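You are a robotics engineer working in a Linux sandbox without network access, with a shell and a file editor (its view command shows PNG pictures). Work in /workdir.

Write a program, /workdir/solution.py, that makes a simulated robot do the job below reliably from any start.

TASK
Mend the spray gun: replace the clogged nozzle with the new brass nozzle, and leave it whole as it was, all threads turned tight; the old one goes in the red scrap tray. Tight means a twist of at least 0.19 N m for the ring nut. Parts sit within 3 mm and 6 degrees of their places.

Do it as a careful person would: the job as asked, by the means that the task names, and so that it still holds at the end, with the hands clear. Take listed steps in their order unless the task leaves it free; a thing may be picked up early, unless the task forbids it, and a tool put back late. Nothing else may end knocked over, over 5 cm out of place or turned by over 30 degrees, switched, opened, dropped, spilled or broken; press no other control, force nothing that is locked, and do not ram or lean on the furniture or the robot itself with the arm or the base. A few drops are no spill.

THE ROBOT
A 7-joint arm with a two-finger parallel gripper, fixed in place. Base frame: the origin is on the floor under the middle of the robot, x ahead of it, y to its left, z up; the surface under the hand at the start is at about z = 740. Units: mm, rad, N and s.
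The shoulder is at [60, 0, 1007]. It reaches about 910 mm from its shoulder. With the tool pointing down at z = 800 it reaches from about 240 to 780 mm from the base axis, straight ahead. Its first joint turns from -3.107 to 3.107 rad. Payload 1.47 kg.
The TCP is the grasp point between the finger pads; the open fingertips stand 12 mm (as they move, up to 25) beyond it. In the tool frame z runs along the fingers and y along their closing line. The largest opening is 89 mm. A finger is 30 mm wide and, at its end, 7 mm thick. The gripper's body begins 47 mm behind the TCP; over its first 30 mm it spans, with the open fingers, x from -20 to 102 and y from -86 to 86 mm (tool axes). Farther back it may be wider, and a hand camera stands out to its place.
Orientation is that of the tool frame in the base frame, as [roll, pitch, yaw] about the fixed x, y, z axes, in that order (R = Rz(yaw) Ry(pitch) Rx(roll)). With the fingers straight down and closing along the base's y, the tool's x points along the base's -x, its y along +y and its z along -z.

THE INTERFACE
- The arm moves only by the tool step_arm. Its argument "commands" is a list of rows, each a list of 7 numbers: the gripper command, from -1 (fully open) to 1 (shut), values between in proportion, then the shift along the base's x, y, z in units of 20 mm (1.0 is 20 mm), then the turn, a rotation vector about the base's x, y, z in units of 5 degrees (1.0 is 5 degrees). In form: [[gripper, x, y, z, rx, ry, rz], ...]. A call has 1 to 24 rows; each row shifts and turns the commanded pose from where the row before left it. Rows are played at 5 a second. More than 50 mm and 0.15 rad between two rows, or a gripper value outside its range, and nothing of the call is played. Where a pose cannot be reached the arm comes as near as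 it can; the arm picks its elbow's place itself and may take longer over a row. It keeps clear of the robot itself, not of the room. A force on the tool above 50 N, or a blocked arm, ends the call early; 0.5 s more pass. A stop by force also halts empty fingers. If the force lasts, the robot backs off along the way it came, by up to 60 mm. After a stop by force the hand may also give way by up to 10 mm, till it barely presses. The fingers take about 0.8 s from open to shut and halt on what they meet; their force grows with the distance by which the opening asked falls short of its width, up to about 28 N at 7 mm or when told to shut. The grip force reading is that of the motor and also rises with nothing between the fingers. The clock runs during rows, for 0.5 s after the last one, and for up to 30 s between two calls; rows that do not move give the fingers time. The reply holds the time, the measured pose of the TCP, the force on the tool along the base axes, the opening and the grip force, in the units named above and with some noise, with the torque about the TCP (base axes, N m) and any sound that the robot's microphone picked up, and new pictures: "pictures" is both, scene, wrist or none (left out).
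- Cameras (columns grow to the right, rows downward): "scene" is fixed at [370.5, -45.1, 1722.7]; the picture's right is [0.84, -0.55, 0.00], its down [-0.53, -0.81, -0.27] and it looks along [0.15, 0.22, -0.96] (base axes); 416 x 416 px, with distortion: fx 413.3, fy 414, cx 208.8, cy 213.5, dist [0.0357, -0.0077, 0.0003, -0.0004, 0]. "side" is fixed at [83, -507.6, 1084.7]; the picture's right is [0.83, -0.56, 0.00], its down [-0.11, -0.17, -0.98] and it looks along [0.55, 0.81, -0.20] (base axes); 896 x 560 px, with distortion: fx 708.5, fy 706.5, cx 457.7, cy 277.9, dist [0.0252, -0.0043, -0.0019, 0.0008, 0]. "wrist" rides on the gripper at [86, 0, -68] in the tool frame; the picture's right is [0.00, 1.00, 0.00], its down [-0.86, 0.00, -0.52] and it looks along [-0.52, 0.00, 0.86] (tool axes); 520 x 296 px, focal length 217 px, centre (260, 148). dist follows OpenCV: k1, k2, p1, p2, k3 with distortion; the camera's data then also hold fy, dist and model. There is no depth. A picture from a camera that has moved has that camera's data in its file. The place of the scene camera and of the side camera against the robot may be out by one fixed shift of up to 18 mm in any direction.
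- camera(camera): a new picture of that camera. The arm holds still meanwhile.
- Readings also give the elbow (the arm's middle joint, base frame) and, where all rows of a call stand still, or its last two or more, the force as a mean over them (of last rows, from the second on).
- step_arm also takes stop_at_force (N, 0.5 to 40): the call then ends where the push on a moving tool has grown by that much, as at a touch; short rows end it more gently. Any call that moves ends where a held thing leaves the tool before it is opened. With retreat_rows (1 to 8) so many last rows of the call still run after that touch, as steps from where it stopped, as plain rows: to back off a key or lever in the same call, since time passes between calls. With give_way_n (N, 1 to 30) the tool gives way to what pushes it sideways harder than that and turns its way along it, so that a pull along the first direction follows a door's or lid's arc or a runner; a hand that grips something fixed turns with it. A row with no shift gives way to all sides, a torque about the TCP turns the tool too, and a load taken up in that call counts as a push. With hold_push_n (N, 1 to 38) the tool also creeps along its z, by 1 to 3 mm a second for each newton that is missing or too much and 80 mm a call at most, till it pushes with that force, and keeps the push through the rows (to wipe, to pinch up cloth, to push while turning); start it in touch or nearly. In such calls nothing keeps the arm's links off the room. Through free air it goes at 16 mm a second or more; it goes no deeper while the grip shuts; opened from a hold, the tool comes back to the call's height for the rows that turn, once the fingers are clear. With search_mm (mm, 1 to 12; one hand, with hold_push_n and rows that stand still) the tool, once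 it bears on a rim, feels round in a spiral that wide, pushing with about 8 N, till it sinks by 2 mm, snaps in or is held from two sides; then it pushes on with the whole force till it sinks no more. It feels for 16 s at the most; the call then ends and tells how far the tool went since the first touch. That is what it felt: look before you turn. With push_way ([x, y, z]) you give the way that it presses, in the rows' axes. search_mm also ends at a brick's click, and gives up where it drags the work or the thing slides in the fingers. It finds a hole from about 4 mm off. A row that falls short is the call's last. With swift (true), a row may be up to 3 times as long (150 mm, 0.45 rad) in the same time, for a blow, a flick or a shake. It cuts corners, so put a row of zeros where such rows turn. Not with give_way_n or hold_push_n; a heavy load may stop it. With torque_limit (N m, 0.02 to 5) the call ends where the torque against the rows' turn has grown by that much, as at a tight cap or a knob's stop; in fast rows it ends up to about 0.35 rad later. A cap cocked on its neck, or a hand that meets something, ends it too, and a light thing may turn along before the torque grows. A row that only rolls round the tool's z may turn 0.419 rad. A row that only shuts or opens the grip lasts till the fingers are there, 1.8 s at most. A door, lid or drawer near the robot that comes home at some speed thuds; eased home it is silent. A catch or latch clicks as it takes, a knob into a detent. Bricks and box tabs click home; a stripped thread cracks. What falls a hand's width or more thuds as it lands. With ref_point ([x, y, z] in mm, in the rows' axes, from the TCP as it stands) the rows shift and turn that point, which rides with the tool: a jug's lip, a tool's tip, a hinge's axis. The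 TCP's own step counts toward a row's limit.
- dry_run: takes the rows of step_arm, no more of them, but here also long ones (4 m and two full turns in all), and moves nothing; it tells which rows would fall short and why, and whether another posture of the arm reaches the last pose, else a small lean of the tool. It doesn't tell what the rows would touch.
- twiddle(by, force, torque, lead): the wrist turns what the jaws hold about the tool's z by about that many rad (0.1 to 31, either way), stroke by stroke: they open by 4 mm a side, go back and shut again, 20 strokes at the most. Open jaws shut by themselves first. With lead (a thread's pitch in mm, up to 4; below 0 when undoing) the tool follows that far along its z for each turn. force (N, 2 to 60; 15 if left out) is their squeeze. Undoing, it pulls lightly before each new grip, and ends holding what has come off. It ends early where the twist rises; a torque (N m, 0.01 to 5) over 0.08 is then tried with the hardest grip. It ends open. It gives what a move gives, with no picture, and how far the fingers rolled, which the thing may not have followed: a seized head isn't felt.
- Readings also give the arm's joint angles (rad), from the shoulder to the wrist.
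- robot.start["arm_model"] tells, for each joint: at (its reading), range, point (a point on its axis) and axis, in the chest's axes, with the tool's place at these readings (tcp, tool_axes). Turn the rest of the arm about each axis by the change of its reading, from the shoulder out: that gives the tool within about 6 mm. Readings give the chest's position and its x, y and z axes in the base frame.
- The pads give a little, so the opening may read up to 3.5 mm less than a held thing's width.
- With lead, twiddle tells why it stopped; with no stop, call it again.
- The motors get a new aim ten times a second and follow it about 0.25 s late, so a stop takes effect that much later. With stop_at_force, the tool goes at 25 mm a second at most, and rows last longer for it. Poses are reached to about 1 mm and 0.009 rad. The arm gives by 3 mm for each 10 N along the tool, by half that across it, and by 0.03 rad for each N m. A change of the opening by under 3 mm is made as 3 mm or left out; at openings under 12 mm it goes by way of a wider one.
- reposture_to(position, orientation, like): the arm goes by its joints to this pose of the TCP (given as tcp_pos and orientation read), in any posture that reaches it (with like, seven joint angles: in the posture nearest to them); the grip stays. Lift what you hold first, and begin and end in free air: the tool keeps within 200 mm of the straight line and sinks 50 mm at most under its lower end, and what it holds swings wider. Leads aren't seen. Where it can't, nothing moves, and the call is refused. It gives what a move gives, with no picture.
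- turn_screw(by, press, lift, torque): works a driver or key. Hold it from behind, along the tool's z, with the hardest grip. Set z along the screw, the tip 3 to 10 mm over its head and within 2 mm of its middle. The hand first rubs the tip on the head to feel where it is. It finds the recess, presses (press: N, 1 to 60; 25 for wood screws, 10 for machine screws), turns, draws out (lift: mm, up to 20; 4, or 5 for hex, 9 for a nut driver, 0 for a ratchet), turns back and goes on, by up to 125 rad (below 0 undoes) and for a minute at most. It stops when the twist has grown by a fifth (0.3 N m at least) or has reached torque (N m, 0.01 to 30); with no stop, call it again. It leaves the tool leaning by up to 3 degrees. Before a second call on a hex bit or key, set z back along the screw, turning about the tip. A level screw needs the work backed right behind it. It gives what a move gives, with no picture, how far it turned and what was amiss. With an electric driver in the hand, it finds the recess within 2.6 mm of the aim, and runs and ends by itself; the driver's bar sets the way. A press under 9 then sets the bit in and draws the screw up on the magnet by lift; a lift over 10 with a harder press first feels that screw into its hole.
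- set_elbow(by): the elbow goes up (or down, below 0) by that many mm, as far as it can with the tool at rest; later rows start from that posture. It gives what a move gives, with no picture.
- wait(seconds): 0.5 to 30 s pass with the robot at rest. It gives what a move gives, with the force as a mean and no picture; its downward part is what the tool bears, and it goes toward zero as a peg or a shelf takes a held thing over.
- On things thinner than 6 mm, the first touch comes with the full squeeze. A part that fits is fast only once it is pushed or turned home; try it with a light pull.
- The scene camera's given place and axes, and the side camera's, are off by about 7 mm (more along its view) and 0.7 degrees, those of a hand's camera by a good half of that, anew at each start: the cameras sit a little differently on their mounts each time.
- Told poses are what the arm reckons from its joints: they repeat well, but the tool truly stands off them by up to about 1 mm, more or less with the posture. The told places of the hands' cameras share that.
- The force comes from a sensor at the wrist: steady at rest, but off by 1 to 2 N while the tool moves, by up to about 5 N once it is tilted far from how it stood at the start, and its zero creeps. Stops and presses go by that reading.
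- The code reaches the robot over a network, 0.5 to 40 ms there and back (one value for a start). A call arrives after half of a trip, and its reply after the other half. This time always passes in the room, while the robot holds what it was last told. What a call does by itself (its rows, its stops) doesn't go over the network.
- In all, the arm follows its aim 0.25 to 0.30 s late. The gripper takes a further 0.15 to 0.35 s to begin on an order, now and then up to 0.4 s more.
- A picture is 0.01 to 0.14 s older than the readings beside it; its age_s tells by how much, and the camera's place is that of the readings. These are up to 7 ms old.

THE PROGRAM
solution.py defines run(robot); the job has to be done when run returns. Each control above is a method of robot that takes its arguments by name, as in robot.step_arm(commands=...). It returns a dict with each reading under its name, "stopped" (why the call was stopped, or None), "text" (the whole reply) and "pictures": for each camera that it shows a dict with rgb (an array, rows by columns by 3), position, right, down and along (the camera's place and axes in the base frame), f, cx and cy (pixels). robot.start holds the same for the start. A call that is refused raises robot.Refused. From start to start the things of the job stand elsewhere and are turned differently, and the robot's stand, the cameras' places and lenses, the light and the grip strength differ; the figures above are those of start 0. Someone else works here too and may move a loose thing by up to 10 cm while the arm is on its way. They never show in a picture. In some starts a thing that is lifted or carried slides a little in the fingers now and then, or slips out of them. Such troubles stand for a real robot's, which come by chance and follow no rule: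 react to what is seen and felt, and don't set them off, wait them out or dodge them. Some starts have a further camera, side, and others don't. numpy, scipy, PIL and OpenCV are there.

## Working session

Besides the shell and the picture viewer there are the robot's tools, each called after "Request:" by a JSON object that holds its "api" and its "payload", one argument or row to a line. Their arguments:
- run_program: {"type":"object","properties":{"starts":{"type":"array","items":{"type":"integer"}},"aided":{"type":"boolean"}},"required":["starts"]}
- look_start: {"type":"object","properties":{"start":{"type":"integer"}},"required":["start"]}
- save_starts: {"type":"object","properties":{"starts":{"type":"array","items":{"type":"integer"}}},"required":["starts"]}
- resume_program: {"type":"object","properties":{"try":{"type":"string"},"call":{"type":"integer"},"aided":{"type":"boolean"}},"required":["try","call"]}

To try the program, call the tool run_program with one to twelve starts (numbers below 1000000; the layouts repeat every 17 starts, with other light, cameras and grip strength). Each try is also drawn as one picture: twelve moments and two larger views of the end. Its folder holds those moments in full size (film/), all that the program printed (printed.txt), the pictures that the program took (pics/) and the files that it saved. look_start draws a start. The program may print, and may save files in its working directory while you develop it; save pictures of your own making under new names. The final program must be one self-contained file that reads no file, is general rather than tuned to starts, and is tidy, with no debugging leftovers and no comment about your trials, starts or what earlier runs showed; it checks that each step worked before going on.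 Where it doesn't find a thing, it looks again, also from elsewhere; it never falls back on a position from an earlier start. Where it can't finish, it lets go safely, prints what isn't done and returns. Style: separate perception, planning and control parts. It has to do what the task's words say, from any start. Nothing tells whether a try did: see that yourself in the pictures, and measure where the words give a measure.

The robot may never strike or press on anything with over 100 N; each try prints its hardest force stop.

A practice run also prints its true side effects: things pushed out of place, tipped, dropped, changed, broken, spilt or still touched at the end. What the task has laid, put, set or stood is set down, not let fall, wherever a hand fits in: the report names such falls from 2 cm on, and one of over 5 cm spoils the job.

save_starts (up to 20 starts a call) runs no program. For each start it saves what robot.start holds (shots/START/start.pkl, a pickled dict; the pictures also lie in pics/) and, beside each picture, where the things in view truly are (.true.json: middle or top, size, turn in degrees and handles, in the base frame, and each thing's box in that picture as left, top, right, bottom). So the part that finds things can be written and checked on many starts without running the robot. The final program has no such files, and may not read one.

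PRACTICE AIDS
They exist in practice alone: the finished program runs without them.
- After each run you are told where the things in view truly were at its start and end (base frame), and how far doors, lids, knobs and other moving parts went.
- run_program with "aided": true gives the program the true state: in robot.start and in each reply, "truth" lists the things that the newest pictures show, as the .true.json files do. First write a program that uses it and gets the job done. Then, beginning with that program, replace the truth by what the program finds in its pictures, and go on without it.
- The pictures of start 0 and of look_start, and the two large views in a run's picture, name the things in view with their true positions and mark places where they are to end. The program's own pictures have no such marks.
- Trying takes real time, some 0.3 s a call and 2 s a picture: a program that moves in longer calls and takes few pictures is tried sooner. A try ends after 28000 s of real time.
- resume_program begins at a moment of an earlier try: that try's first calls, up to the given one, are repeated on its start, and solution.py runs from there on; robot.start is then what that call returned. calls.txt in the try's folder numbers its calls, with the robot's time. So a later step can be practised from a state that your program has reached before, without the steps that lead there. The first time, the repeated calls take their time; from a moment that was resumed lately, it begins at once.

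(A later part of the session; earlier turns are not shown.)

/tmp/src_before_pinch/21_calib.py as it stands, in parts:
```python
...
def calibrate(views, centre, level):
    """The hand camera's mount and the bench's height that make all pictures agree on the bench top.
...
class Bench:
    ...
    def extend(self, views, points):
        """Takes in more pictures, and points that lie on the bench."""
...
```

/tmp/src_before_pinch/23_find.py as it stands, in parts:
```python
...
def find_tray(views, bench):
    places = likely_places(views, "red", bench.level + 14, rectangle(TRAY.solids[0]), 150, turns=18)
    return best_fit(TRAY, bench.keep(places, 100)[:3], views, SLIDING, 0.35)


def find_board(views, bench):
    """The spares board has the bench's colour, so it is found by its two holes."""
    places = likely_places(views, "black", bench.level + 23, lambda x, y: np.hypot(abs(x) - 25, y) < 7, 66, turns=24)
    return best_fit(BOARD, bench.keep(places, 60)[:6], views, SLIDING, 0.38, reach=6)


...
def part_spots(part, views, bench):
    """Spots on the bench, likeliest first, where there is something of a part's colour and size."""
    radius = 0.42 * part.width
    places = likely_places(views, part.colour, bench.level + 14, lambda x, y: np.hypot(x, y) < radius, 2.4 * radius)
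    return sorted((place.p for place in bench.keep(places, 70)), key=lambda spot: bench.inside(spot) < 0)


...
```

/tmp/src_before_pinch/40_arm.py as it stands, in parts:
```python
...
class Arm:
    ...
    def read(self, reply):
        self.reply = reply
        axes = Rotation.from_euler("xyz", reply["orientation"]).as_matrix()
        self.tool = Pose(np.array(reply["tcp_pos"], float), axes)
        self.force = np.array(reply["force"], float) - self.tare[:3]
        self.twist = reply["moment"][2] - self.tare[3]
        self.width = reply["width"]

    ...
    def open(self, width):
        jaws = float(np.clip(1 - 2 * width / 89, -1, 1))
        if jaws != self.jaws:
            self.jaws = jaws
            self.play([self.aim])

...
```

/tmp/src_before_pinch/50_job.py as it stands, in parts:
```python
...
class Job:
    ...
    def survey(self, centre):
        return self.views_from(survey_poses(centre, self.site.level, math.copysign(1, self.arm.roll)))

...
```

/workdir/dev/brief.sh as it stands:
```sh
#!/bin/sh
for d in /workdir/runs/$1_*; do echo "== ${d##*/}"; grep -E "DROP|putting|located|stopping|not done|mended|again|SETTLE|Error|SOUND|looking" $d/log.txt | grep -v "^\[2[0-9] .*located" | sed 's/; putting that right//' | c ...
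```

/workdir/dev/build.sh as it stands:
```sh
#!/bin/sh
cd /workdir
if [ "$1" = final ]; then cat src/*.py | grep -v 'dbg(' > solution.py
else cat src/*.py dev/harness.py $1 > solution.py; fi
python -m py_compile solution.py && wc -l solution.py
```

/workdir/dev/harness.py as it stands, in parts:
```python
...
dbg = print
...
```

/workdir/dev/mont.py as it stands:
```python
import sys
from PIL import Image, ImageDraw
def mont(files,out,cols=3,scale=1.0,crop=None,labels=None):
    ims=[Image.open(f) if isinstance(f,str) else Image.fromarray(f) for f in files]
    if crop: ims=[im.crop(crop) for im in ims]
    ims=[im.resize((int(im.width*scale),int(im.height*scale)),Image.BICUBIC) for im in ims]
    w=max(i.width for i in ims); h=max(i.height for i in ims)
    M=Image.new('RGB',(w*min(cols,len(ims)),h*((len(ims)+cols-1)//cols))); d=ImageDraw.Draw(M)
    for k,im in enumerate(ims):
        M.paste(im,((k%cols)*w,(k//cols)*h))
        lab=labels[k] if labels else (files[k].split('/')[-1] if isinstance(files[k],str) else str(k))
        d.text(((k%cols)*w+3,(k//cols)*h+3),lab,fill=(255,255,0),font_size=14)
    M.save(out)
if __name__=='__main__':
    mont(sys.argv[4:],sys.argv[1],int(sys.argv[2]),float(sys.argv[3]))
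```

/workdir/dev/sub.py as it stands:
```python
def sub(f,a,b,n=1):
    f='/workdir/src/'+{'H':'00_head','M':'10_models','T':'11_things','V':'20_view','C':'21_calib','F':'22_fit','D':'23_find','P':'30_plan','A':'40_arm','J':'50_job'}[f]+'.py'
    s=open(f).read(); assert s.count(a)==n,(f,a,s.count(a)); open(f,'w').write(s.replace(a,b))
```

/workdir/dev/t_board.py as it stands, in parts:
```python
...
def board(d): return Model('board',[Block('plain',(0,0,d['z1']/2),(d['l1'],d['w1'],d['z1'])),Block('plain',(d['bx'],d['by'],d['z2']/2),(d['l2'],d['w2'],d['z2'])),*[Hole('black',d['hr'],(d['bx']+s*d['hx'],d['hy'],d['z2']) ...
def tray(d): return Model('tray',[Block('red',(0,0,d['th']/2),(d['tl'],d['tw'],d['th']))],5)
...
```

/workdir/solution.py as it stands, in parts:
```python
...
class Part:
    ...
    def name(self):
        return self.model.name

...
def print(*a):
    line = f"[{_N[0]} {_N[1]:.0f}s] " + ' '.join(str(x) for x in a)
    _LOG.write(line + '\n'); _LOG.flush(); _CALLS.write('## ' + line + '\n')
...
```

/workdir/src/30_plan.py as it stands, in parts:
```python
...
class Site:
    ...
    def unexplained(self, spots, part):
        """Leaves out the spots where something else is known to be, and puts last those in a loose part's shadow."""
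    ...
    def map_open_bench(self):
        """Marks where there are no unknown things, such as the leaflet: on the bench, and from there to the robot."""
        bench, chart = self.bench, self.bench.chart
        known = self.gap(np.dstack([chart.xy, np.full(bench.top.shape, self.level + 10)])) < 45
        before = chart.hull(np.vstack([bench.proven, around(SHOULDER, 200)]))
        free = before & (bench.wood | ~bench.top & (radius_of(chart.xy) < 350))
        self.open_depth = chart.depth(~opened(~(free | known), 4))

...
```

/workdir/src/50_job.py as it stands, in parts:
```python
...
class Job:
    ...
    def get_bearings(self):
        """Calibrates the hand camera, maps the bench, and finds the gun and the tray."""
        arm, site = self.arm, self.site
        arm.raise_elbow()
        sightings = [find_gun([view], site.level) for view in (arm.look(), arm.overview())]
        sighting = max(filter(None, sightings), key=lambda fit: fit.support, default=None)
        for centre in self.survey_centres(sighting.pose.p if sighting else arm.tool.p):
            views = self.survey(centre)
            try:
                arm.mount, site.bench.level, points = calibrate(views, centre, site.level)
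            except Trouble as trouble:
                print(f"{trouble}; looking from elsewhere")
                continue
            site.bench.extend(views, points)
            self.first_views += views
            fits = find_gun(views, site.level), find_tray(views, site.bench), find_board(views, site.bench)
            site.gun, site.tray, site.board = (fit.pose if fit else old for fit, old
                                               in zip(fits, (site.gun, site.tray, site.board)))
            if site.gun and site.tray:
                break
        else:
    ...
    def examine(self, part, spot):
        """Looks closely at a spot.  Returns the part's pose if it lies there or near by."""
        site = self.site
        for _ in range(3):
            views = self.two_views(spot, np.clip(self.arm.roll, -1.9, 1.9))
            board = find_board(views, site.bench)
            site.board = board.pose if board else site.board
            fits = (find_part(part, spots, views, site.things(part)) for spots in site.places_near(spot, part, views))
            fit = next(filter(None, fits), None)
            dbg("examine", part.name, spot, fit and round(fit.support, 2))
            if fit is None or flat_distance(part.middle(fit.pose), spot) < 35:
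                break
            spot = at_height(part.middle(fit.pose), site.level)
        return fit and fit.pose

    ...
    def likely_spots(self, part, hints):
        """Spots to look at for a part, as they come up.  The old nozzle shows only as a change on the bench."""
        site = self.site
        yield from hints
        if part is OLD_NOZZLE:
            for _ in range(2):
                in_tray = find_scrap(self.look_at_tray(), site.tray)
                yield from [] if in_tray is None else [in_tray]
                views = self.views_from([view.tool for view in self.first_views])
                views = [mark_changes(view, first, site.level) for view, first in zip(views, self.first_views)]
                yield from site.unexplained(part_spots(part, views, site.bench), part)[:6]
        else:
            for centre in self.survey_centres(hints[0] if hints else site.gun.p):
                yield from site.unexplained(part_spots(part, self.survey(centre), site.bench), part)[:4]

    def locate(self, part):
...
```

```bash
cd /workdir && python - <<'EOF'
exec(open('dev/sub.py').read())
sub('J','''            board = find_board(views, site.bench)
            site.board = board.pose if board else site.board
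''','''            board, tray = find_board(views, site.bench), find_tray(views, site.bench)
            site.board = board.pose if board else site.board
            if tray and tray.seen > 0.5: dbg("tray refreshed", tray.pose.p - site.tray.p, round(tray.support, 2), round(tray.seen, 2))
            site.tray = tray.pose if tray and tray.seen > 0.5 else site.tray
''')
sub('J','''                yield from site.unexplained(part_spots(part, self.survey(centre), site.bench), part)[:4]
''','''                views = self.survey(centre)
                with contextlib.suppress(Trouble):
                    site.bench.extend(views, calibrate(views, centre, site.level)[2])
                    site.map_open_bench()
                yield from site.unexplained(part_spots(part, views, site.bench), part)[:4]
''')
EOF
grep -n "class View" -A60 src/20_view.py | head -90; cat dev/x_drop3.py
```

```text
5:class View:
6-    """A picture with its camera.  `mount` corrects the told place of the hand camera."""
7-
8-    def __init__(self, picture, tool=None, width=None):
9-        self.rgb = np.asarray(picture["rgb"], np.float32)[..., :3]
10-        axes = np.column_stack([picture[k] for k in ("right", "down", "along")]).astype(float)
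11-        self.told = Pose(np.array(picture["position"], float), Rotation.from_matrix(axes).as_matrix())
12-        self.camera = self.told
13-        self.focal = np.array([picture["f"], picture.get("fy", picture["f"])], float)
14-        self.centre = np.array([picture["cx"], picture["cy"]], float) - 0.5
15-        self.radial = np.array(picture.get("dist", (0.0, 0.0)), float)[:2]
16-        self.size = np.array(self.rgb.shape[1::-1])
17-        self.tool, self.width = tool, width
18-        self.colours = Colours(self.rgb)
19-
20-    def remount(self, mount):
21-        self.camera = self.told * mount
22-        return self
23-
24-    def project(self, points):
25-        local = self.camera.undo(points)
26-        xy = local[..., :2] / np.maximum(local[..., 2:], 1.0)
27-        if self.radial.any():
28-            r2 = np.minimum((xy ** 2).sum(-1, keepdims=True), 2.0)
29-            xy = xy * (1 + self.radial[0] * r2 + self.radial[1] * r2 ** 2)
30-        return xy * self.focal + self.centre
31-
32-    def rays(self, pixels):
33-        xy = (np.asarray(pixels, float) - self.centre) / self.focal
34-        r2 = (xy ** 2).sum(-1, keepdims=True)
35-        xy = xy / (1 + self.radial[0] * r2 + self.radial[1] * r2 ** 2)
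36-        return np.concatenate([xy, np.ones_like(r2)], -1) @ self.camera.R.T
37-
38-    def on_level(self, pixels, z):
39-        """Where the pixels' rays meet the level plane at height z."""
40-        rays = self.rays(pixels)
41-        return self.camera.p + rays * (z - self.camera.p[2]) / np.minimum(rays[..., 2:], -0.02)
42-
43-    @functools.cached_property
44-    def clear(self):
45-        """The pixels that the robot's own fingers don't cover."""
46-        covered = np.zeros(self.rgb.shape[:2], np.uint8)
47-        for block in fingers(self.width).solids if self.tool else ():
48-            corners = (self.tool * block.place).apply(list(itertools.product(*zip(block.low, block.high))))
49-            cv2.fillConvexPoly(covered, cv2.convexHull(self.project(corners).astype(np.int32)), 1)
50-        return ~grown(covered, 3)
51-
52-    def shows(self, pixels, margin=2):
53-        return ((pixels >= margin) & (pixels <= self.size - 1 - margin)).all(-1)
54-
55-
56-def sample(image, pixels):
57-    """Bilinear values of an image at an array of pixels; zero outside it."""
58-    flat = np.asarray(pixels, np.float32).reshape(-1, 2)
59-    count = len(flat)
60-    rows = np.resize(flat, (count // 1024 + 1, 1024, 2)) if count > 1024 else flat[None]
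61-    values = cv2.remap(image, rows, None, cv2.INTER_LINEAR, borderMode=cv2.BORDER_CONSTANT)
62-    return values.reshape((-1,) + image.shape[2:])[:count].reshape(pixels.shape[:-1] + image.shape[2:])
63-
64-
65-def disc(radius):


# ---- stress: let parts go over the head's edge, or early in a carry ----
_S = dict(job=None, load=None, count=None, rng=None, per={})
_SEED, _P_HEAD, _P_BENCH = 1, 0.7, 0.35
_play = Arm.play
def _release(self, load, poses):
    rows = self.rows(poses) + [[0.0] * 7] * 3
    for row in rows[max(len(poses) - 1, 0) if _S['fly'] else len(poses) + 1:]: row[0] = float(np.clip(1 - 2 * (load.grasp.width + 10) / 89, -1, 1))
    _S['per'][load.part] = _S['per'].get(load.part, 0) + 1
    self.read(self.robot.step_arm(commands=rows))
    self.read(self.robot.step_arm(commands=[[1.0] + [0.0] * 6]))
    t = next((t for t in self.reply.get('truth') or [] if t['name'] == load.part.name), None)
    print('DROP', load.part.name, self.tool.p, '->', t and (t['centre'], t['yaw'], t['tilt']))
    self.aim = self.tool; _S['count'] = None
    return False
def _stress(self, poses, **options):
    job, rng = _S['job'], _S['rng']
    load = job.load if job else None
    if load is None or load.part in job.site.mounted or self.jaws != 1 or options or not poses:
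        return _play(self, poses, **options)
    if _S['load'] is not load:
        _S['load'] = load
        off = flat_distance(self.aim.p, job.site.gun.p) < 20 and self.aim.p[2] > job.site.level + 150
        if off and self.aim.p[2] < job.site.level + 220: _S['load'] = None; return _play(self, poses, **options)
        n = _S['per'].get(load.part, 0); _S['fly'] = not off; _S['count'] = None
        if off and n < 1 and rng.random() < _P_HEAD:
            return _release(self, load, [self.aim.shifted(rng.uniform(3, 14) * heading(rng.uniform(0, 6.3)) - rng.uniform(0, 10) * UP)])
        if not off and n < 2 and rng.random() < _P_BENCH * (2 if load.part is OLD_NOZZLE else 1): _S['count'] = rng.uniform(30, 330)
    if _S['count'] is None: return _play(self, poses, **options)
    way = np.cumsum([np.linalg.norm(b.p - a.p) for a, b in zip([self.aim, *poses], poses)])
    if way[-1] < _S['count']:
        _S['count'] -= way[-1]
        return _play(self, poses, **options)
    return _release(self, load, poses[:min(int(np.searchsorted(way, _S['count'])) + 1, 20)])
Arm.play = _stress
_init = Job.__init__
def _init2(self, robot):
    _init(self, robot); _S['job'] = self
    _S['rng'] = np.random.default_rng(int(np.asarray(robot.start['pictures']['wrist']['rgb'], float).sum()) + _SEED)
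Job.__init__ = _init2
```

```bash
cd /workdir && dev/build.sh dev/x_drop3.py
```

```text
2107 solution.py
```

Request:
{"api": "run_program", "payload": {
  "starts": [84,85,86,87,88,89,90,91],
  "aided": true
}}

```text
start 84: the program ran to its end; ended at 505 s after 253 calls; force stops 0; side effects: none; picture: runs/028_start84/film.png
truly, at the start (base frame, mm): plaster spray gun middle [547.0, 150.0, 818.0], turned -130.0 degrees; brass nozzle middle [659.0, 324.0, 758.0], turned -163.0 degrees; air cap middle [573.0, 182.0, 914.0], turned -130.0 degrees; ring nut middle [573.0, 182.0, 893.0], turned -130.0 degrees; clogged nozzle middle [573.0, 182.0, 902.0], turned -130.0 degrees; gun scrap top [565.0, -67.0, 744.0], turned -85.0 degrees; spares board middle [603.0, 365.0, 751.0], turned -90.0 degrees
truly, at the end (base frame, mm): plaster spray gun middle [547.0, 150.0, 818.0], turned -130.0 degrees; brass nozzle middle [573.0, 181.0, 902.0], turned -137.0 degrees; air cap middle [573.0, 181.0, 914.0], turned -130.0 degrees; ring nut middle [573.0, 182.0, 893.0], turned 169.0 degrees; clogged nozzle middle [566.0, -68.0, 762.0], turned -158.0 degrees; gun scrap top [565.0, -67.0, 744.0], turned -85.0 degrees; red scrap tray middle [565.0, -67.0, 752.0], turned -85.0 degrees; blue work shorts middle [794.0, -327.0, 773.0], its own corners (two of the hem, then the upper outer ends) [[784.0, -372.0, 741.0], [913.0, -363.0, 741.0], [912.0, -259.0, 746.0], [764.0, -233.0, 742.0]], the middle of its top edge [870.0, -306.0, 741.0], 18% lying open

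start 85: the program ran to its end; ended at 790 s after 327 calls; force stops 0; side effects: gun nozzle on the floor; picture: runs/028_start85/film.png
truly, at the start (base frame, mm): plaster spray gun middle [517.0, 159.0, 818.0], turned -79.0 degrees; brass nozzle middle [545.0, 429.0, 758.0], turned 88.0 degrees; air cap middle [510.0, 198.0, 914.0], turned -79.0 degrees; ring nut middle [510.0, 198.0, 893.0], turned -79.0 degrees; clogged nozzle middle [510.0, 198.0, 902.0], turned -79.0 degrees; gun scrap top [587.0, -76.0, 744.0], turned -80.0 degrees; spares board middle [577.0, 365.0, 751.0], turned -85.0 degrees
truly, at the end (base frame, mm): plaster spray gun middle [517.0, 159.0, 818.0], turned -79.0 degrees; brass nozzle middle [-421.0, 36.0, 11.0], turned 114.0 degrees; air cap middle [598.0, 40.0, 757.0], turned -38.0 degrees; ring nut middle [365.0, 175.0, 751.0], turned -144.0 degrees; clogged nozzle middle [587.0, -73.0, 762.0], turned -140.0 degrees; gun scrap top [588.0, -76.0, 744.0], turned -80.0 degrees

start 86: the program ran to its end; ended at 514 s after 247 calls; force stops 0; side effects: none; picture: runs/028_start86/film.png
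truly, at the start (base frame, mm): plaster spray gun middle [428.0, -522.0, 818.0], turned -132.0 degrees; brass nozzle middle [567.0, -313.0, 758.0], turned -98.0 degrees; air cap middle [456.0, -492.0, 914.0], turned -132.0 degrees; ring nut middle [456.0, -492.0, 893.0], turned -132.0 degrees; clogged nozzle middle [456.0, -492.0, 902.0], turned -132.0 degrees; gun scrap top [123.0, -592.0, 744.0], turned -114.0 degrees
truly, at the end (base frame, mm): plaster spray gun middle [428.0, -522.0, 818.0], turned -132.0 degrees; brass nozzle middle [456.0, -492.0, 902.0], turned -117.0 degrees; air cap middle [456.0, -492.0, 914.0], turned -132.0 degrees; ring nut middle [456.0, -492.0, 893.0], turned 124.0 degrees; clogged nozzle middle [121.0, -594.0, 762.0], turned -160.0 degrees; gun scrap top [123.0, -592.0, 744.0], turned -114.0 degrees; red scrap tray middle [123.0, -592.0, 752.0], turned -114.0 degrees; blue work shorts middle [119.0, -934.0, 773.0], its own corners (two of the hem, then the upper outer ends) [[79.0, -958.0, 741.0], [177.0, -1044.0, 741.0], [250.0, -969.0, 746.0], [164.0, -846.0, 742.0]], the middle of its top edge [187.0, -973.0, 741.0], 18% lying open

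start 87: the program ran to its end; ended at 671 s after 315 calls; force stops 0; side effects: none; picture: runs/028_start87/film.png
truly, at the start (base frame, mm): plaster spray gun middle [592.0, 417.0, 818.0], turned -45.0 degrees; brass nozzle middle [394.0, 462.0, 758.0], turned 15.0 degrees; air cap middle [563.0, 445.0, 914.0], turned -45.0 degrees; ring nut middle [563.0, 445.0, 893.0], turned -45.0 degrees; clogged nozzle middle [563.0, 445.0, 902.0], turned -45.0 degrees; gun scrap top [691.0, 156.0, 744.0], turned -17.0 degrees; spares board middle [360.0, 533.0, 751.0], turned -35.0 degrees
truly, at the end (base frame, mm): plaster spray gun middle [592.0, 417.0, 818.0], turned -45.0 degrees; brass nozzle middle [563.0, 445.0, 902.0], turned -57.0 degrees; air cap middle [563.0, 445.0, 914.0], turned -44.0 degrees; ring nut middle [563.0, 445.0, 893.0], turned 127.0 degrees; clogged nozzle middle [692.0, 154.0, 762.0], turned -81.0 degrees; gun scrap top [691.0, 156.0, 744.0], turned -17.0 degrees; red scrap tray middle [691.0, 156.0, 752.0], turned -17.0 degrees; blue work shorts middle [1005.0, 119.0, 773.0], its own corners (two of the hem, then the upper outer ends) [[1029.0, 80.0, 741.0], [1114.0, 177.0, 741.0], [1040.0, 251.0, 746.0], [917.0, 164.0, 742.0]], the middle of its top edge [1043.0, 187.0, 741.0], 18% lying open

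start 88: the program ran to its end; ended at 565 s after 248 calls; force stops 0; side effects: none; picture: runs/028_start88/film.png
truly, at the start (base frame, mm): plaster spray gun middle [525.0, 132.0, 818.0], turned -69.0 degrees; brass nozzle middle [559.0, 345.0, 768.0], turned 34.0 degrees; air cap middle [511.0, 170.0, 914.0], turned -69.0 degrees; ring nut middle [511.0, 170.0, 893.0], turned -69.0 degrees; clogged nozzle middle [511.0, 170.0, 902.0], turned -69.0 degrees; gun scrap top [596.0, -131.0, 744.0], turned -88.0 degrees; red scrap tray middle [596.0, -131.0, 752.0], turned -88.0 degrees
truly, at the end (base frame, mm): plaster spray gun middle [525.0, 132.0, 818.0], turned -69.0 degrees; brass nozzle middle [511.0, 170.0, 902.0], turned 20.0 degrees; air cap middle [511.0, 170.0, 914.0], turned -70.0 degrees; ring nut middle [511.0, 170.0, 893.0], turned -160.0 degrees; clogged nozzle middle [624.0, -168.0, 755.0], turned -98.0 degrees; gun scrap top [596.0, -131.0, 744.0], turned -88.0 degrees; red scrap tray middle [596.0, -131.0, 752.0], turned -88.0 degrees; blue work shorts middle [744.0, -327.0, 773.0], its own corners (two of the hem, then the upper outer ends) [[734.0, -372.0, 741.0], [863.0, -363.0, 741.0], [862.0, -259.0, 746.0], [714.0, -233.0, 742.0]], the middle of its top edge [820.0, -306.0, 741.0], 18% lying open; spray gun leaflet middle [863.0, 151.0, 873.0], turned -96.0 degrees

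start 89: the program ran to its end; ended at 505 s after 243 calls; force stops 0; side effects: none; picture: runs/028_start89/film.png
truly, at the start (base frame, mm): plaster spray gun middle [427.0, 363.0, 818.0], turned -73.0 degrees; brass nozzle middle [261.0, 544.0, 758.0], turned -45.0 degrees; air cap middle [416.0, 401.0, 914.0], turned -73.0 degrees; ring nut middle [416.0, 401.0, 893.0], turned -73.0 degrees; clogged nozzle middle [416.0, 401.0, 902.0], turned -73.0 degrees; gun scrap top [616.0, 241.0, 744.0], turned -51.0 degrees
truly, at the end (base frame, mm): plaster spray gun middle [427.0, 363.0, 818.0], turned -73.0 degrees; brass nozzle middle [415.0, 401.0, 902.0], turned -66.0 degrees; air cap middle [415.0, 401.0, 914.0], turned -73.0 degrees; ring nut middle [415.0, 401.0, 893.0], turned -166.0 degrees; clogged nozzle middle [618.0, 240.0, 762.0], turned -75.0 degrees; gun scrap top [616.0, 241.0, 744.0], turned -51.0 degrees; red scrap tray middle [616.0, 241.0, 752.0], turned -51.0 degrees; blue work shorts middle [934.0, 190.0, 773.0], its own corners (two of the hem, then the upper outer ends) [[958.0, 150.0, 741.0], [1044.0, 248.0, 741.0], [969.0, 321.0, 746.0], [846.0, 235.0, 742.0]], the middle of its top edge [973.0, 258.0, 741.0], 18% lying open

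start 90: the program ran to its end; ended at 731 s after 339 calls; force stops 0; side effects: none; picture: runs/028_start90/film.png
truly, at the start (base frame, mm): plaster spray gun middle [498.0, -182.0, 818.0], turned -160.0 degrees; brass nozzle middle [638.0, 49.0, 751.0], turned -102.0 degrees; air cap middle [536.0, -168.0, 914.0], turned -160.0 degrees; ring nut middle [536.0, -168.0, 893.0], turned -160.0 degrees; clogged nozzle middle [536.0, -168.0, 902.0], turned -160.0 degrees; gun scrap top [555.0, -435.0, 744.0], turned -90.0 degrees
truly, at the end (base frame, mm): plaster spray gun middle [498.0, -182.0, 818.0], turned -160.0 degrees; brass nozzle middle [536.0, -169.0, 902.0], turned -118.0 degrees; air cap middle [536.0, -169.0, 914.0], turned 19.0 degrees; ring nut middle [536.0, -168.0, 893.0], turned 133.0 degrees; clogged nozzle middle [556.0, -436.0, 762.0], turned 110.0 degrees; gun scrap top [555.0, -435.0, 744.0], turned -90.0 degrees; red scrap tray middle [555.0, -435.0, 752.0], turned -90.0 degrees; blue work shorts middle [744.0, -677.0, 773.0], its own corners (two of the hem, then the upper outer ends) [[734.0, -722.0, 741.0], [863.0, -713.0, 741.0], [862.0, -609.0, 746.0], [714.0, -583.0, 742.0]], the middle of its top edge [820.0, -656.0, 741.0], 18% lying open; spray gun leaflet middle [894.0, -232.0, 873.0], turned -87.0 degrees

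start 91: the program ran to its end; ended at 309 s after 145 calls; force stops 0; side effects: none; picture: runs/028_start91/film.png
truly, at the start (base frame, mm): plaster spray gun middle [640.0, 231.0, 818.0], turned -123.0 degrees; brass nozzle middle [555.0, 459.0, 758.0], turned -75.0 degrees; air cap middle [662.0, 265.0, 914.0], turned -123.0 degrees; ring nut middle [662.0, 265.0, 893.0], turned -123.0 degrees; clogged nozzle middle [662.0, 265.0, 902.0], turned -123.0 degrees; gun scrap top [569.0, 29.0, 744.0], turned -90.0 degrees
truly, at the end (base frame, mm): plaster spray gun middle [640.0, 231.0, 818.0], turned -123.0 degrees; brass nozzle middle [661.0, 265.0, 902.0], turned -94.0 degrees; air cap middle [750.0, 270.0, 758.0], turned 27.0 degrees; ring nut middle [516.0, 300.0, 751.0], turned 172.0 degrees; clogged nozzle middle [570.0, 26.0, 762.0], turned -93.0 degrees; gun scrap top [569.0, 29.0, 744.0], turned -90.0 degrees; spray gun leaflet middle [876.0, 217.0, 873.0], turned -87.0 degrees; spares board middle [584.0, 504.0, 751.0], turned -56.0 degrees; red scrap tray middle [569.0, 29.0, 752.0], turned -90.0 degrees
```

```bash
cd /workdir && dev/brief.sh 028 | cut -c1-120; grep -h "tray refreshed" runs/028_*/log.txt | head -30; grep -h "END cpu" runs/028_*/log.txt
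```

```text
== 028_start84
[67 128s] DROP ring nut [571.9 177.2 967.7] -> ([574.0, 180.0, 919.0], 162.0, 21)
[68 130s] the ring nut has slipped out
[72 138s] located ring nut [574.5 180.1 919.9] 22.2 -123
[92 185s] DROP air cap [566.7 178.2 966.7] -> ([568.0, 177.0, 922.0], -126.0, 22)
[93 186s] the air cap has slipped out
[97 193s] located air cap [569.1 177.1 922.7] 22.9 -138
[116 241s] DROP clogged nozzle [574.9 191.9 972.1] -> ([574.0, 191.0, 914.0], -128.0, 0)
[117 242s] the clogged nozzle has slipped out
[121 249s] located clogged nozzle [574.8 191.5 915.8] 1.8 -15
[171 354s] the ring nut isn't where it was
[179 372s] located ring nut [369.3 141.2 751.1] 1.9 -155
[253 505s] the spray gun is mended
== 028_start85
[77 150s] DROP air cap [511.  187.4 966. ] -> ([598.0, 40.0, 757.0], -38.0, 100)
[78 151s] the air cap has slipped out
[90 186s] located air cap [597.   40.8 757.9] 100.1 -129
[113 243s] DROP brass nozzle [535.8 371.9 971.3] -> ([266.0, 335.0, 751.0], 93.0, 90)
[114 245s] the brass nozzle has slipped out
[133 285s] located brass nozzle [264.9 334.8 750.3] 85.6 -178
[141 306s] DROP brass nozzle [268.3 323.7 826.2] -> ([-421.0, 36.0, 11.0], 114.0, 90)
[142 307s] the brass nozzle has slipped out
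[168 380s] the hand didn't get to its place
[325 780s] stopping: the brass nozzle can't be found
[327 790s] not done: the brass nozzle isn't on the gun; the air cap and the ring nut aren't both in place; the ring nut 
== 028_start86
[68 129s] DROP ring nut [ 461.  -494.9  964.2] -> ([456.0, -492.0, 904.0], 162.0, 0)
[69 132s] the ring nut has slipped out
[74 144s] located ring nut [ 454.7 -491.7  903.9] 0.9 72
[98 193s] DROP air cap [ 443.2 -497.3  966.4] -> ([302.0, -617.0, 758.0], 160.0, 0)
[99 194s] the air cap has slipped out
[111 228s] located air cap [ 301.1 -616.3  758.5] 0.1 88
[120 255s] DROP clogged nozzle [ 462.9 -486.2  972.2] -> ([463.0, -486.0, 914.0], -131.0, 0)
[121 256s] the clogged nozzle has slipped out
[125 262s] located clogged nozzle [ 461.7 -485.6  914.3] 1.3 86
[164 342s] DROP air cap [ 300.5 -615.9  822. ] -> ([297.0, -629.0, 758.0], 149.0, 0)
[165 343s] the air cap has slipped out
[169 349s] located air cap [ 295.8 -628.4  758.2] 0.3 67
[247 514s] the spray gun is mended
== 028_start87
[67 125s] DROP ring nut [559.9 449.4 971.8] -> ([550.0, 458.0, 913.0], -119.0, 61)
[68 127s] the ring nut has slipped out
[73 139s] located ring nut [550.  456.5 912.6] 61.8 136
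[118 237s] the brass nozzle has slipped out
[122 243s] located brass nozzle [377.3 445.8 751.2] 93.7 -141
[130 262s] DROP brass nozzle [ 333.7  410.3 1029.8] -> ([493.0, 534.0, 751.0], -50.0, 90)
[131 264s] the brass nozzle has slipped out
[139 284s] located brass nozzle [492.8 532.7 751.1] 90.4 -138
[154 319s] located brass nozzle [315.1 398.3 758. ] 1.2 17
[162 337s] DROP brass nozzle [397.3 413.3 971.7] -> ([414.0, 414.0, 751.0], -67.0, 90)
[163 338s] the brass nozzle has slipped out
[167 346s] located brass nozzle [414.2 412.5 750.8] 93.6 -156
[185 389s] located brass nozzle [315.8 326.3 757.6] 1.1 0
[197 420s] search [-1.3 -1.3 -0.4] [0.8 0.8 0.6] stopped in row 2: it sank and bears again, or is held from two sides; t
[223 479s] the ring nut isn't where it was
[227 486s] located ring nut [455.  334.5 750.2] 1.3 -83
[235 504s] DROP ring nut [454.4 334.3 997. ] -> ([479.0, 353.0, 768.0], -66.0, 90)
[236 505s] the ring nut has slipped out
[240 514s] located ring nut [479.8 351.8 767.7] 90.3 -156
[254 550s] located ring nut [365.4 274.6 750.1] 1.4 -132
[315 671s] the spray gun is mended
== 028_start88
[68 129s] DROP ring nut [506.6 176.4 968.3] -> ([506.0, 187.0, 914.0], -165.0, 59)
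[69 131s] the ring nut has slipped out
[74 143s] located ring nut [506.8 186.2 914. ] 59.4 107
[107 220s] DROP clogged nozzle [524.1 171.3 968.1] -> ([523.0, 173.0, 914.0], -69.0, 0)
[108 221s] the clogged nozzle has slipped out
[113 233s] located clogged nozzle [524.2 171.5 915.3] 0.8 51
[121 252s] the clogged nozzle has slipped out
[131 297s] located clogged nozzle [ 625.  -168.9  756.5] 87.8 -9
[174 425s] the ring nut isn't where it was
[178 432s] located ring nut [407.8  80.7 752.1] 1.3 -124
[248 565s] the spray gun is mended
== 028_start89
[66 124s] DROP ring nut [424.2 401.8 972. ] -> ([425.0, 410.0, 924.0], -138.0, 36)
[67 126s] the ring nut has slipped out
[69 129s] SETTLE [ 0.1  1.4 -5.6] [-0.  0. -0.]
[73 135s] located ring nut [419.7 403.  921. ] 29.0 14
[92 181s] DROP air cap [412.2 409.4 962.9] -> ([406.0, 535.0, 758.0], -145.0, 0)
[93 182s] the air cap has slipped out
[105 216s] located air cap [406.7 534.2 758. ] 0.5 164
[114 242s] DROP clogged nozzle [405.4 398.3 970.4] -> ([404.0, 399.0, 914.0], -75.0, 0)
[115 243s] the clogged nozzle has slipped out
[119 250s] located clogged nozzle [404.6 398.7 914. ] 0.5 128
[164 343s] located air cap [240.3 449.6 757.3] 0.6 -171
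[243 505s] the spray gun is mended
== 028_start90
[71 135s] DROP ring nut [ 539.6 -157.1  966.1] -> ([652.0, -61.0, 751.0], 149.0, 0)
[72 137s] the ring nut has slipped out
[84 167s] located ring nut [652.7 -61.1 749.8] 0.6 -165
[104 213s] DROP clogged nozzle [ 547.7 -176.   963.9] -> ([547.0, -177.0, 914.0], -160.0, 0)
[105 214s] the clogged nozzle has slipped out
[109 221s] located clogged nozzle [ 547.2 -176.9  913.5] 1.5 120
[138 281s] located brass nozzle [440.6  75.  750. ] 90.0 49
[155 323s] located brass nozzle [415.2  75.1 757.8] 1.1 -74
[175 367s] the air cap isn't where it was
[183 389s] located air cap [482.7  38.2 757.2] 0.7 167
[199 424s] the air cap doesn't sit right
[207 447s] DROP air cap [ 548.5 -176.   964.3] -> ([744.0, -472.0, 758.0], 18.0, 0)
[208 448s] the air cap has slipped out
[231 500s] located air cap [ 745.8 -472.   757.1] 1.1 7
[245 533s] located air cap [ 415.3 -399.   757.5] 0.1 44
[253 559s] DROP air cap [ 456.  -322.2  972.2] -> ([456.0, -310.0, 758.0], 41.0, 0)
[254 560s] the air cap has slipped out
[258 567s] located air cap [ 457.  -310.1  757.6] 0.4 167
[339 732s] the spray gun is mended
== 028_start91
[84 163s] DROP air cap [669.4 269.  963.2] -> ([750.0, 270.0, 758.0], 27.0, 99)
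[85 164s] the air cap has slipped out
[97 198s] located air cap [747.6 268.8 757.5] 93.1 -153
[106 225s] DROP clogged nozzle [650.7 262.9 969.8] -> ([651.0, 263.0, 914.0], -123.0, 0)
[107 226s] the clogged nozzle has slipped out
[111 232s] located clogged nozzle [650.2 262.1 913.4] 0.9 -25
[137 293s] search [-1.4 -0.1  0.1] [ 0.6 -0.7  0.5] stopped in row 2: it sank and bears again, or is held from two sides
[143 303s] stopping: there is no room to take the air cap
[145 309s] not done: the air cap and the ring nut aren't both in place; the ring nut isn't tight
[86 170s] tray refreshed [-1.1 -1.2 -0.5] 0.82 0.66
[90 186s] tray refreshed [-1.1  0.4  0. ] 0.68 0.74
[125 259s] tray refreshed [-1.4 -0.1 -0.2] 0.56 0.97
[131 297s] tray refreshed [-0.6  0.4  0. ] 0.58 0.88
[231 500s] tray refreshed [-0.9  1.6  0. ] 0.38 0.66
[93 183s] tray refreshed [ 0.6 -0.9 -0.6] 0.78 0.56
[97 198s] tray refreshed [-0.5 -0.2  0. ] 0.82 0.7
[253 505s] END cpu 56
[327 790s] END cpu 139
[247 514s] END cpu 72
[315 671s] END cpu 77
[248 565s] END cpu 105
[243 505s] END cpu 72
[339 732s] END cpu 110
[145 309s] END cpu 43
```

View /workdir/runs/028_start91/film.png

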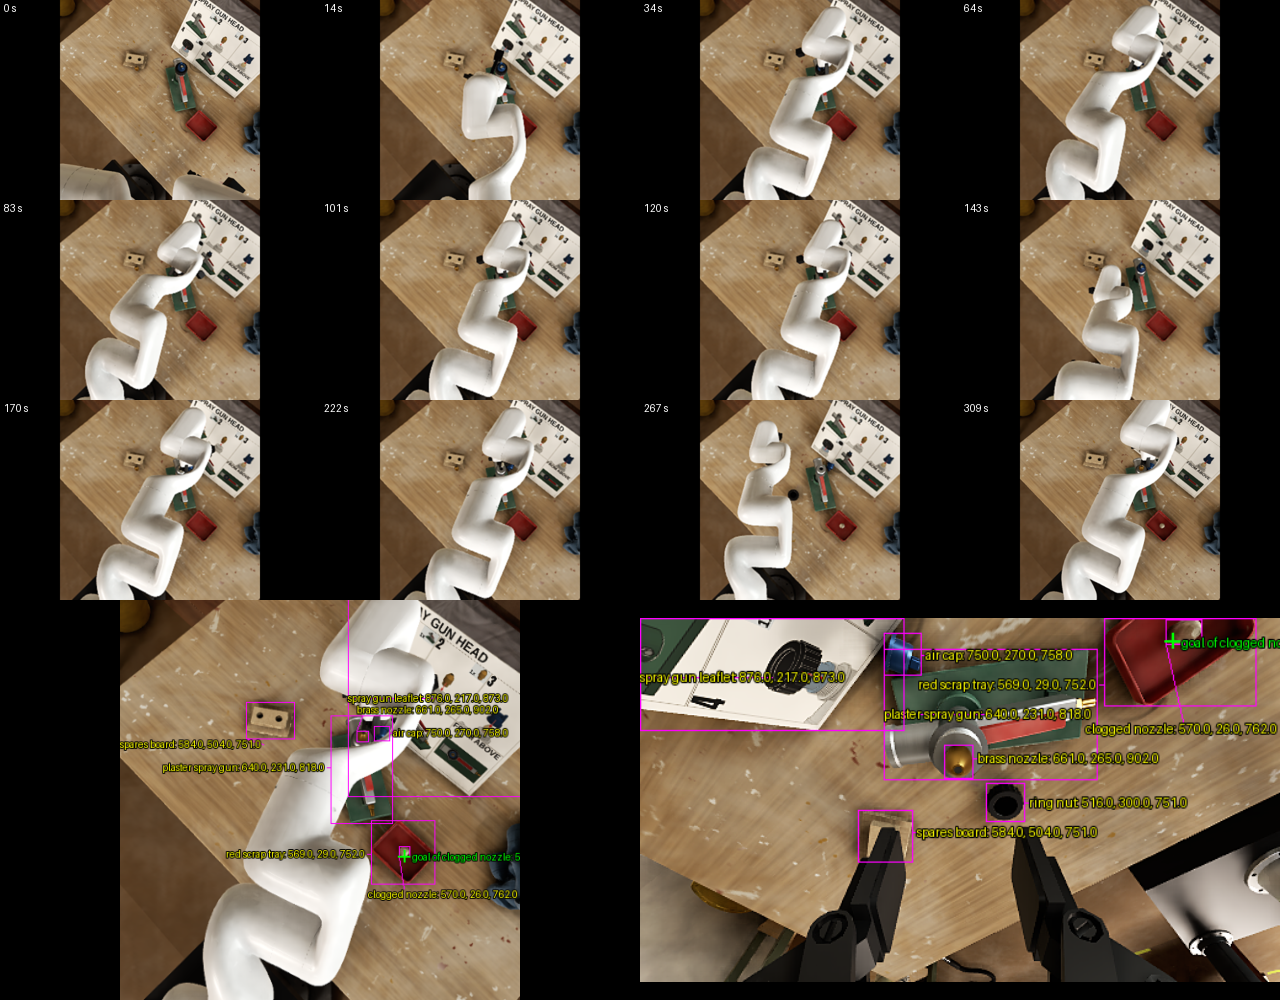

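```bash
cd /workdir && sed -n 60,100p dev/lib.py; tail -22 runs/028_start91/log.txt | cut -c1-170
```

```text
    except Stop: pass
    except Exception as e: print('ended',e)
    return ns,job
def mount_run(run):
    f=f'/workdir/runs/{run}/mount.pkl'
    if not os.path.exists(f):
        ns,job=replay_job(run,24); pickle.dump((job.arm.mount.p,job.arm.mount.R,job.site.level),open(f,'wb'))
    p,R,z=pickle.load(open(f,'rb')); return Pose(p,R),z
def truth(r,name):
    return next((t for t in r.get('truth') or [] if t['name']==name),None)

PARTS={p.name:p for p in (RING,CAP,OLD_NOZZLE,NEW_NOZZLE)}
def site_at(R,k):
    d=R[k][2]['snap']; P=lambda q:q and Pose(*q); s=Site(); b=s.bench
    s.gun,s.tray,s.board=P(d['gun']),P(d['tray']),P(d['board']); s.loose={PARTS[n]:P(q) for n,q in d['loose'].items()}
    s.mounted=[PARTS[n] for n in d['mounted']]; s.failed=[P(q) for q in d['failed']]; b.level,b.top,b.wood,b.top_depth,s.open_depth=d['level'],d['top'],d['wood'],d['top_depth'],d['open_depth']
    b.proven=b.chart.points(np.argwhere(b.top)[:,::-1],b.level); s.mount=P(d['mount']); return s
def pics(R,lo=1,hi=9999): return [k for k,(n,kw,r) in enumerate(R) if lo<=k<=hi and 'wrist' in (r.get('pictures') or {})]
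def case(c):
    s=site_at([(0,0,c)],0); return s,[rview(r,s.mount) for r in c['shots']]
def cases(kind,name=None):
    return {k:c for k,c in pickle.load(open(f'/workdir/dev/cases_{kind}.pkl','rb')).items() if name in (None,k[3])}
[97 198s] examine air cap [748.2 269.3 739.7] 0.6
[97 198s] located air cap [747.6 268.8 757.5] 93.1 -153
[100 212s] gun [661.2 264.7 739.5] [-0.  -0.1  0. ] -123.4 0.56
[106 225s] DROP clogged nozzle [650.7 262.9 969.8] -> ([651.0, 263.0, 914.0], -123.0, 0)
[107 226s] the clogged nozzle has slipped out; putting that right
[111 232s] head clogged nozzle [661.1 264.6 739.5] (array([-11.2,  -2.4,  11.9]), 0.9, 118.4, 0.5)
[111 232s] located clogged nozzle [650.2 262.1 913.4] 0.9 -25
[113 238s] pick axial clogged nozzle [-0.2 -0.   0. ] 0.42 -1.12 0 36.0 [14.6  0. ]
[119 251s] tray (array([ 0.2, -1.9,  0. ]), 0.49)
[121 257s] set down clogged nozzle True [ 0.5  0.1 -0.2] -0.23 0
[125 261s] tray (array([-0.7,  2.2,  0. ]), 0.64)
[125 261s] scrap 1.0
[127 269s] pick axial brass nozzle [0.1 0.1 0. ] 0.68 -0.22 0 36.0 [5.1 0. ]
[133 279s] gun [661.4 264.8 739.5] [0.3 0.1 0. ] -123.4 0.6
[133 279s] hold brass nozzle [-0.4  0.2 38.4] (array([-0.7,  0.9, 37.8]), 0.0, 0.43)
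[136 285s] set on brass nozzle True [-0.1 -0.2  8.8] [-0.3 -0.2  0.1]
[137 293s] search [-1.4 -0.1  0.1] [ 0.6 -0.7  0.5] stopped in row 2: it sank and bears again, or is held from two sides; the commanded pose is now the measured one
[138 294s] hold brass nozzle [-0.7  0.9 37.8] (array([-1.2,  0.9, 38.2]), 0.0, 0.29)
[143 303s] head brass nozzle [661.  264.7 739.5] (array([-0.4, -0.1,  0.1]), 0.3, 0.0, 0.65)
[143 303s] stopping: there is no room to take the air cap
[145 309s] not done: the air cap and the ring nut aren't both in place; the ring nut isn't tight
[145 309s] END cpu 43
```

```bash
cd /workdir && dev/build.sh final && awk 'length>120{print FILENAME": "FNR": "length}' solution.py; grep -n -i -E "dbg|truth|debug|todo|trial|start [0-9]|pickle|open\(.*['\"]" solution.py; python - <<'EOF'
import ast,collections,re
src=open('/workdir/solution.py').read(); tree=ast.parse(src)
names=collections.Counter(n.id for n in ast.walk(tree) if isinstance(n,ast.Name) and isinstance(n.ctx,ast.Load))
attrs=collections.Counter(n.attr for n in ast.walk(tree) if isinstance(n,ast.Attribute) and isinstance(n.ctx,ast.Load))
for n in ast.walk(tree):
    if isinstance(n,(ast.FunctionDef,ast.ClassDef)) and not names[n.name] and not attrs[n.name] and not n.name.startswith('__'): print('unused def',n.name)
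    if isinstance(n,ast.Attribute) and isinstance(n.ctx,ast.Store) and not attrs[n.attr]: print('unused attr',n.attr)
for n in tree.body:
    if isinstance(n,ast.Assign):
        for t in ast.walk(n.targets[0]):
            if isinstance(t,ast.Name) and not names[t.id]: print('unused global',t.id)
    if isinstance(n,(ast.Import,ast.ImportFrom)):
        for a in n.names:
            if not names[a.asname or a.name]: print('unused import',a.name)
for f in ast.walk(tree):
    if isinstance(f,ast.FunctionDef):
        st={n.id for n in ast.walk(f) if isinstance(n,ast.Name) and isinstance(n.ctx,ast.Store)}|{a.arg for a in f.args.args}
        ld={n.id for n in ast.walk(f) if isinstance(n,ast.Name) and isinstance(n.ctx,ast.Load)}
        if st-ld-{'_','self'}: print('unused local',f.name,st-ld-{'_','self'})
EOF
```

```text
2005 solution.py
unused def run
unused attr changed
unused attr green
unused attr changed
```

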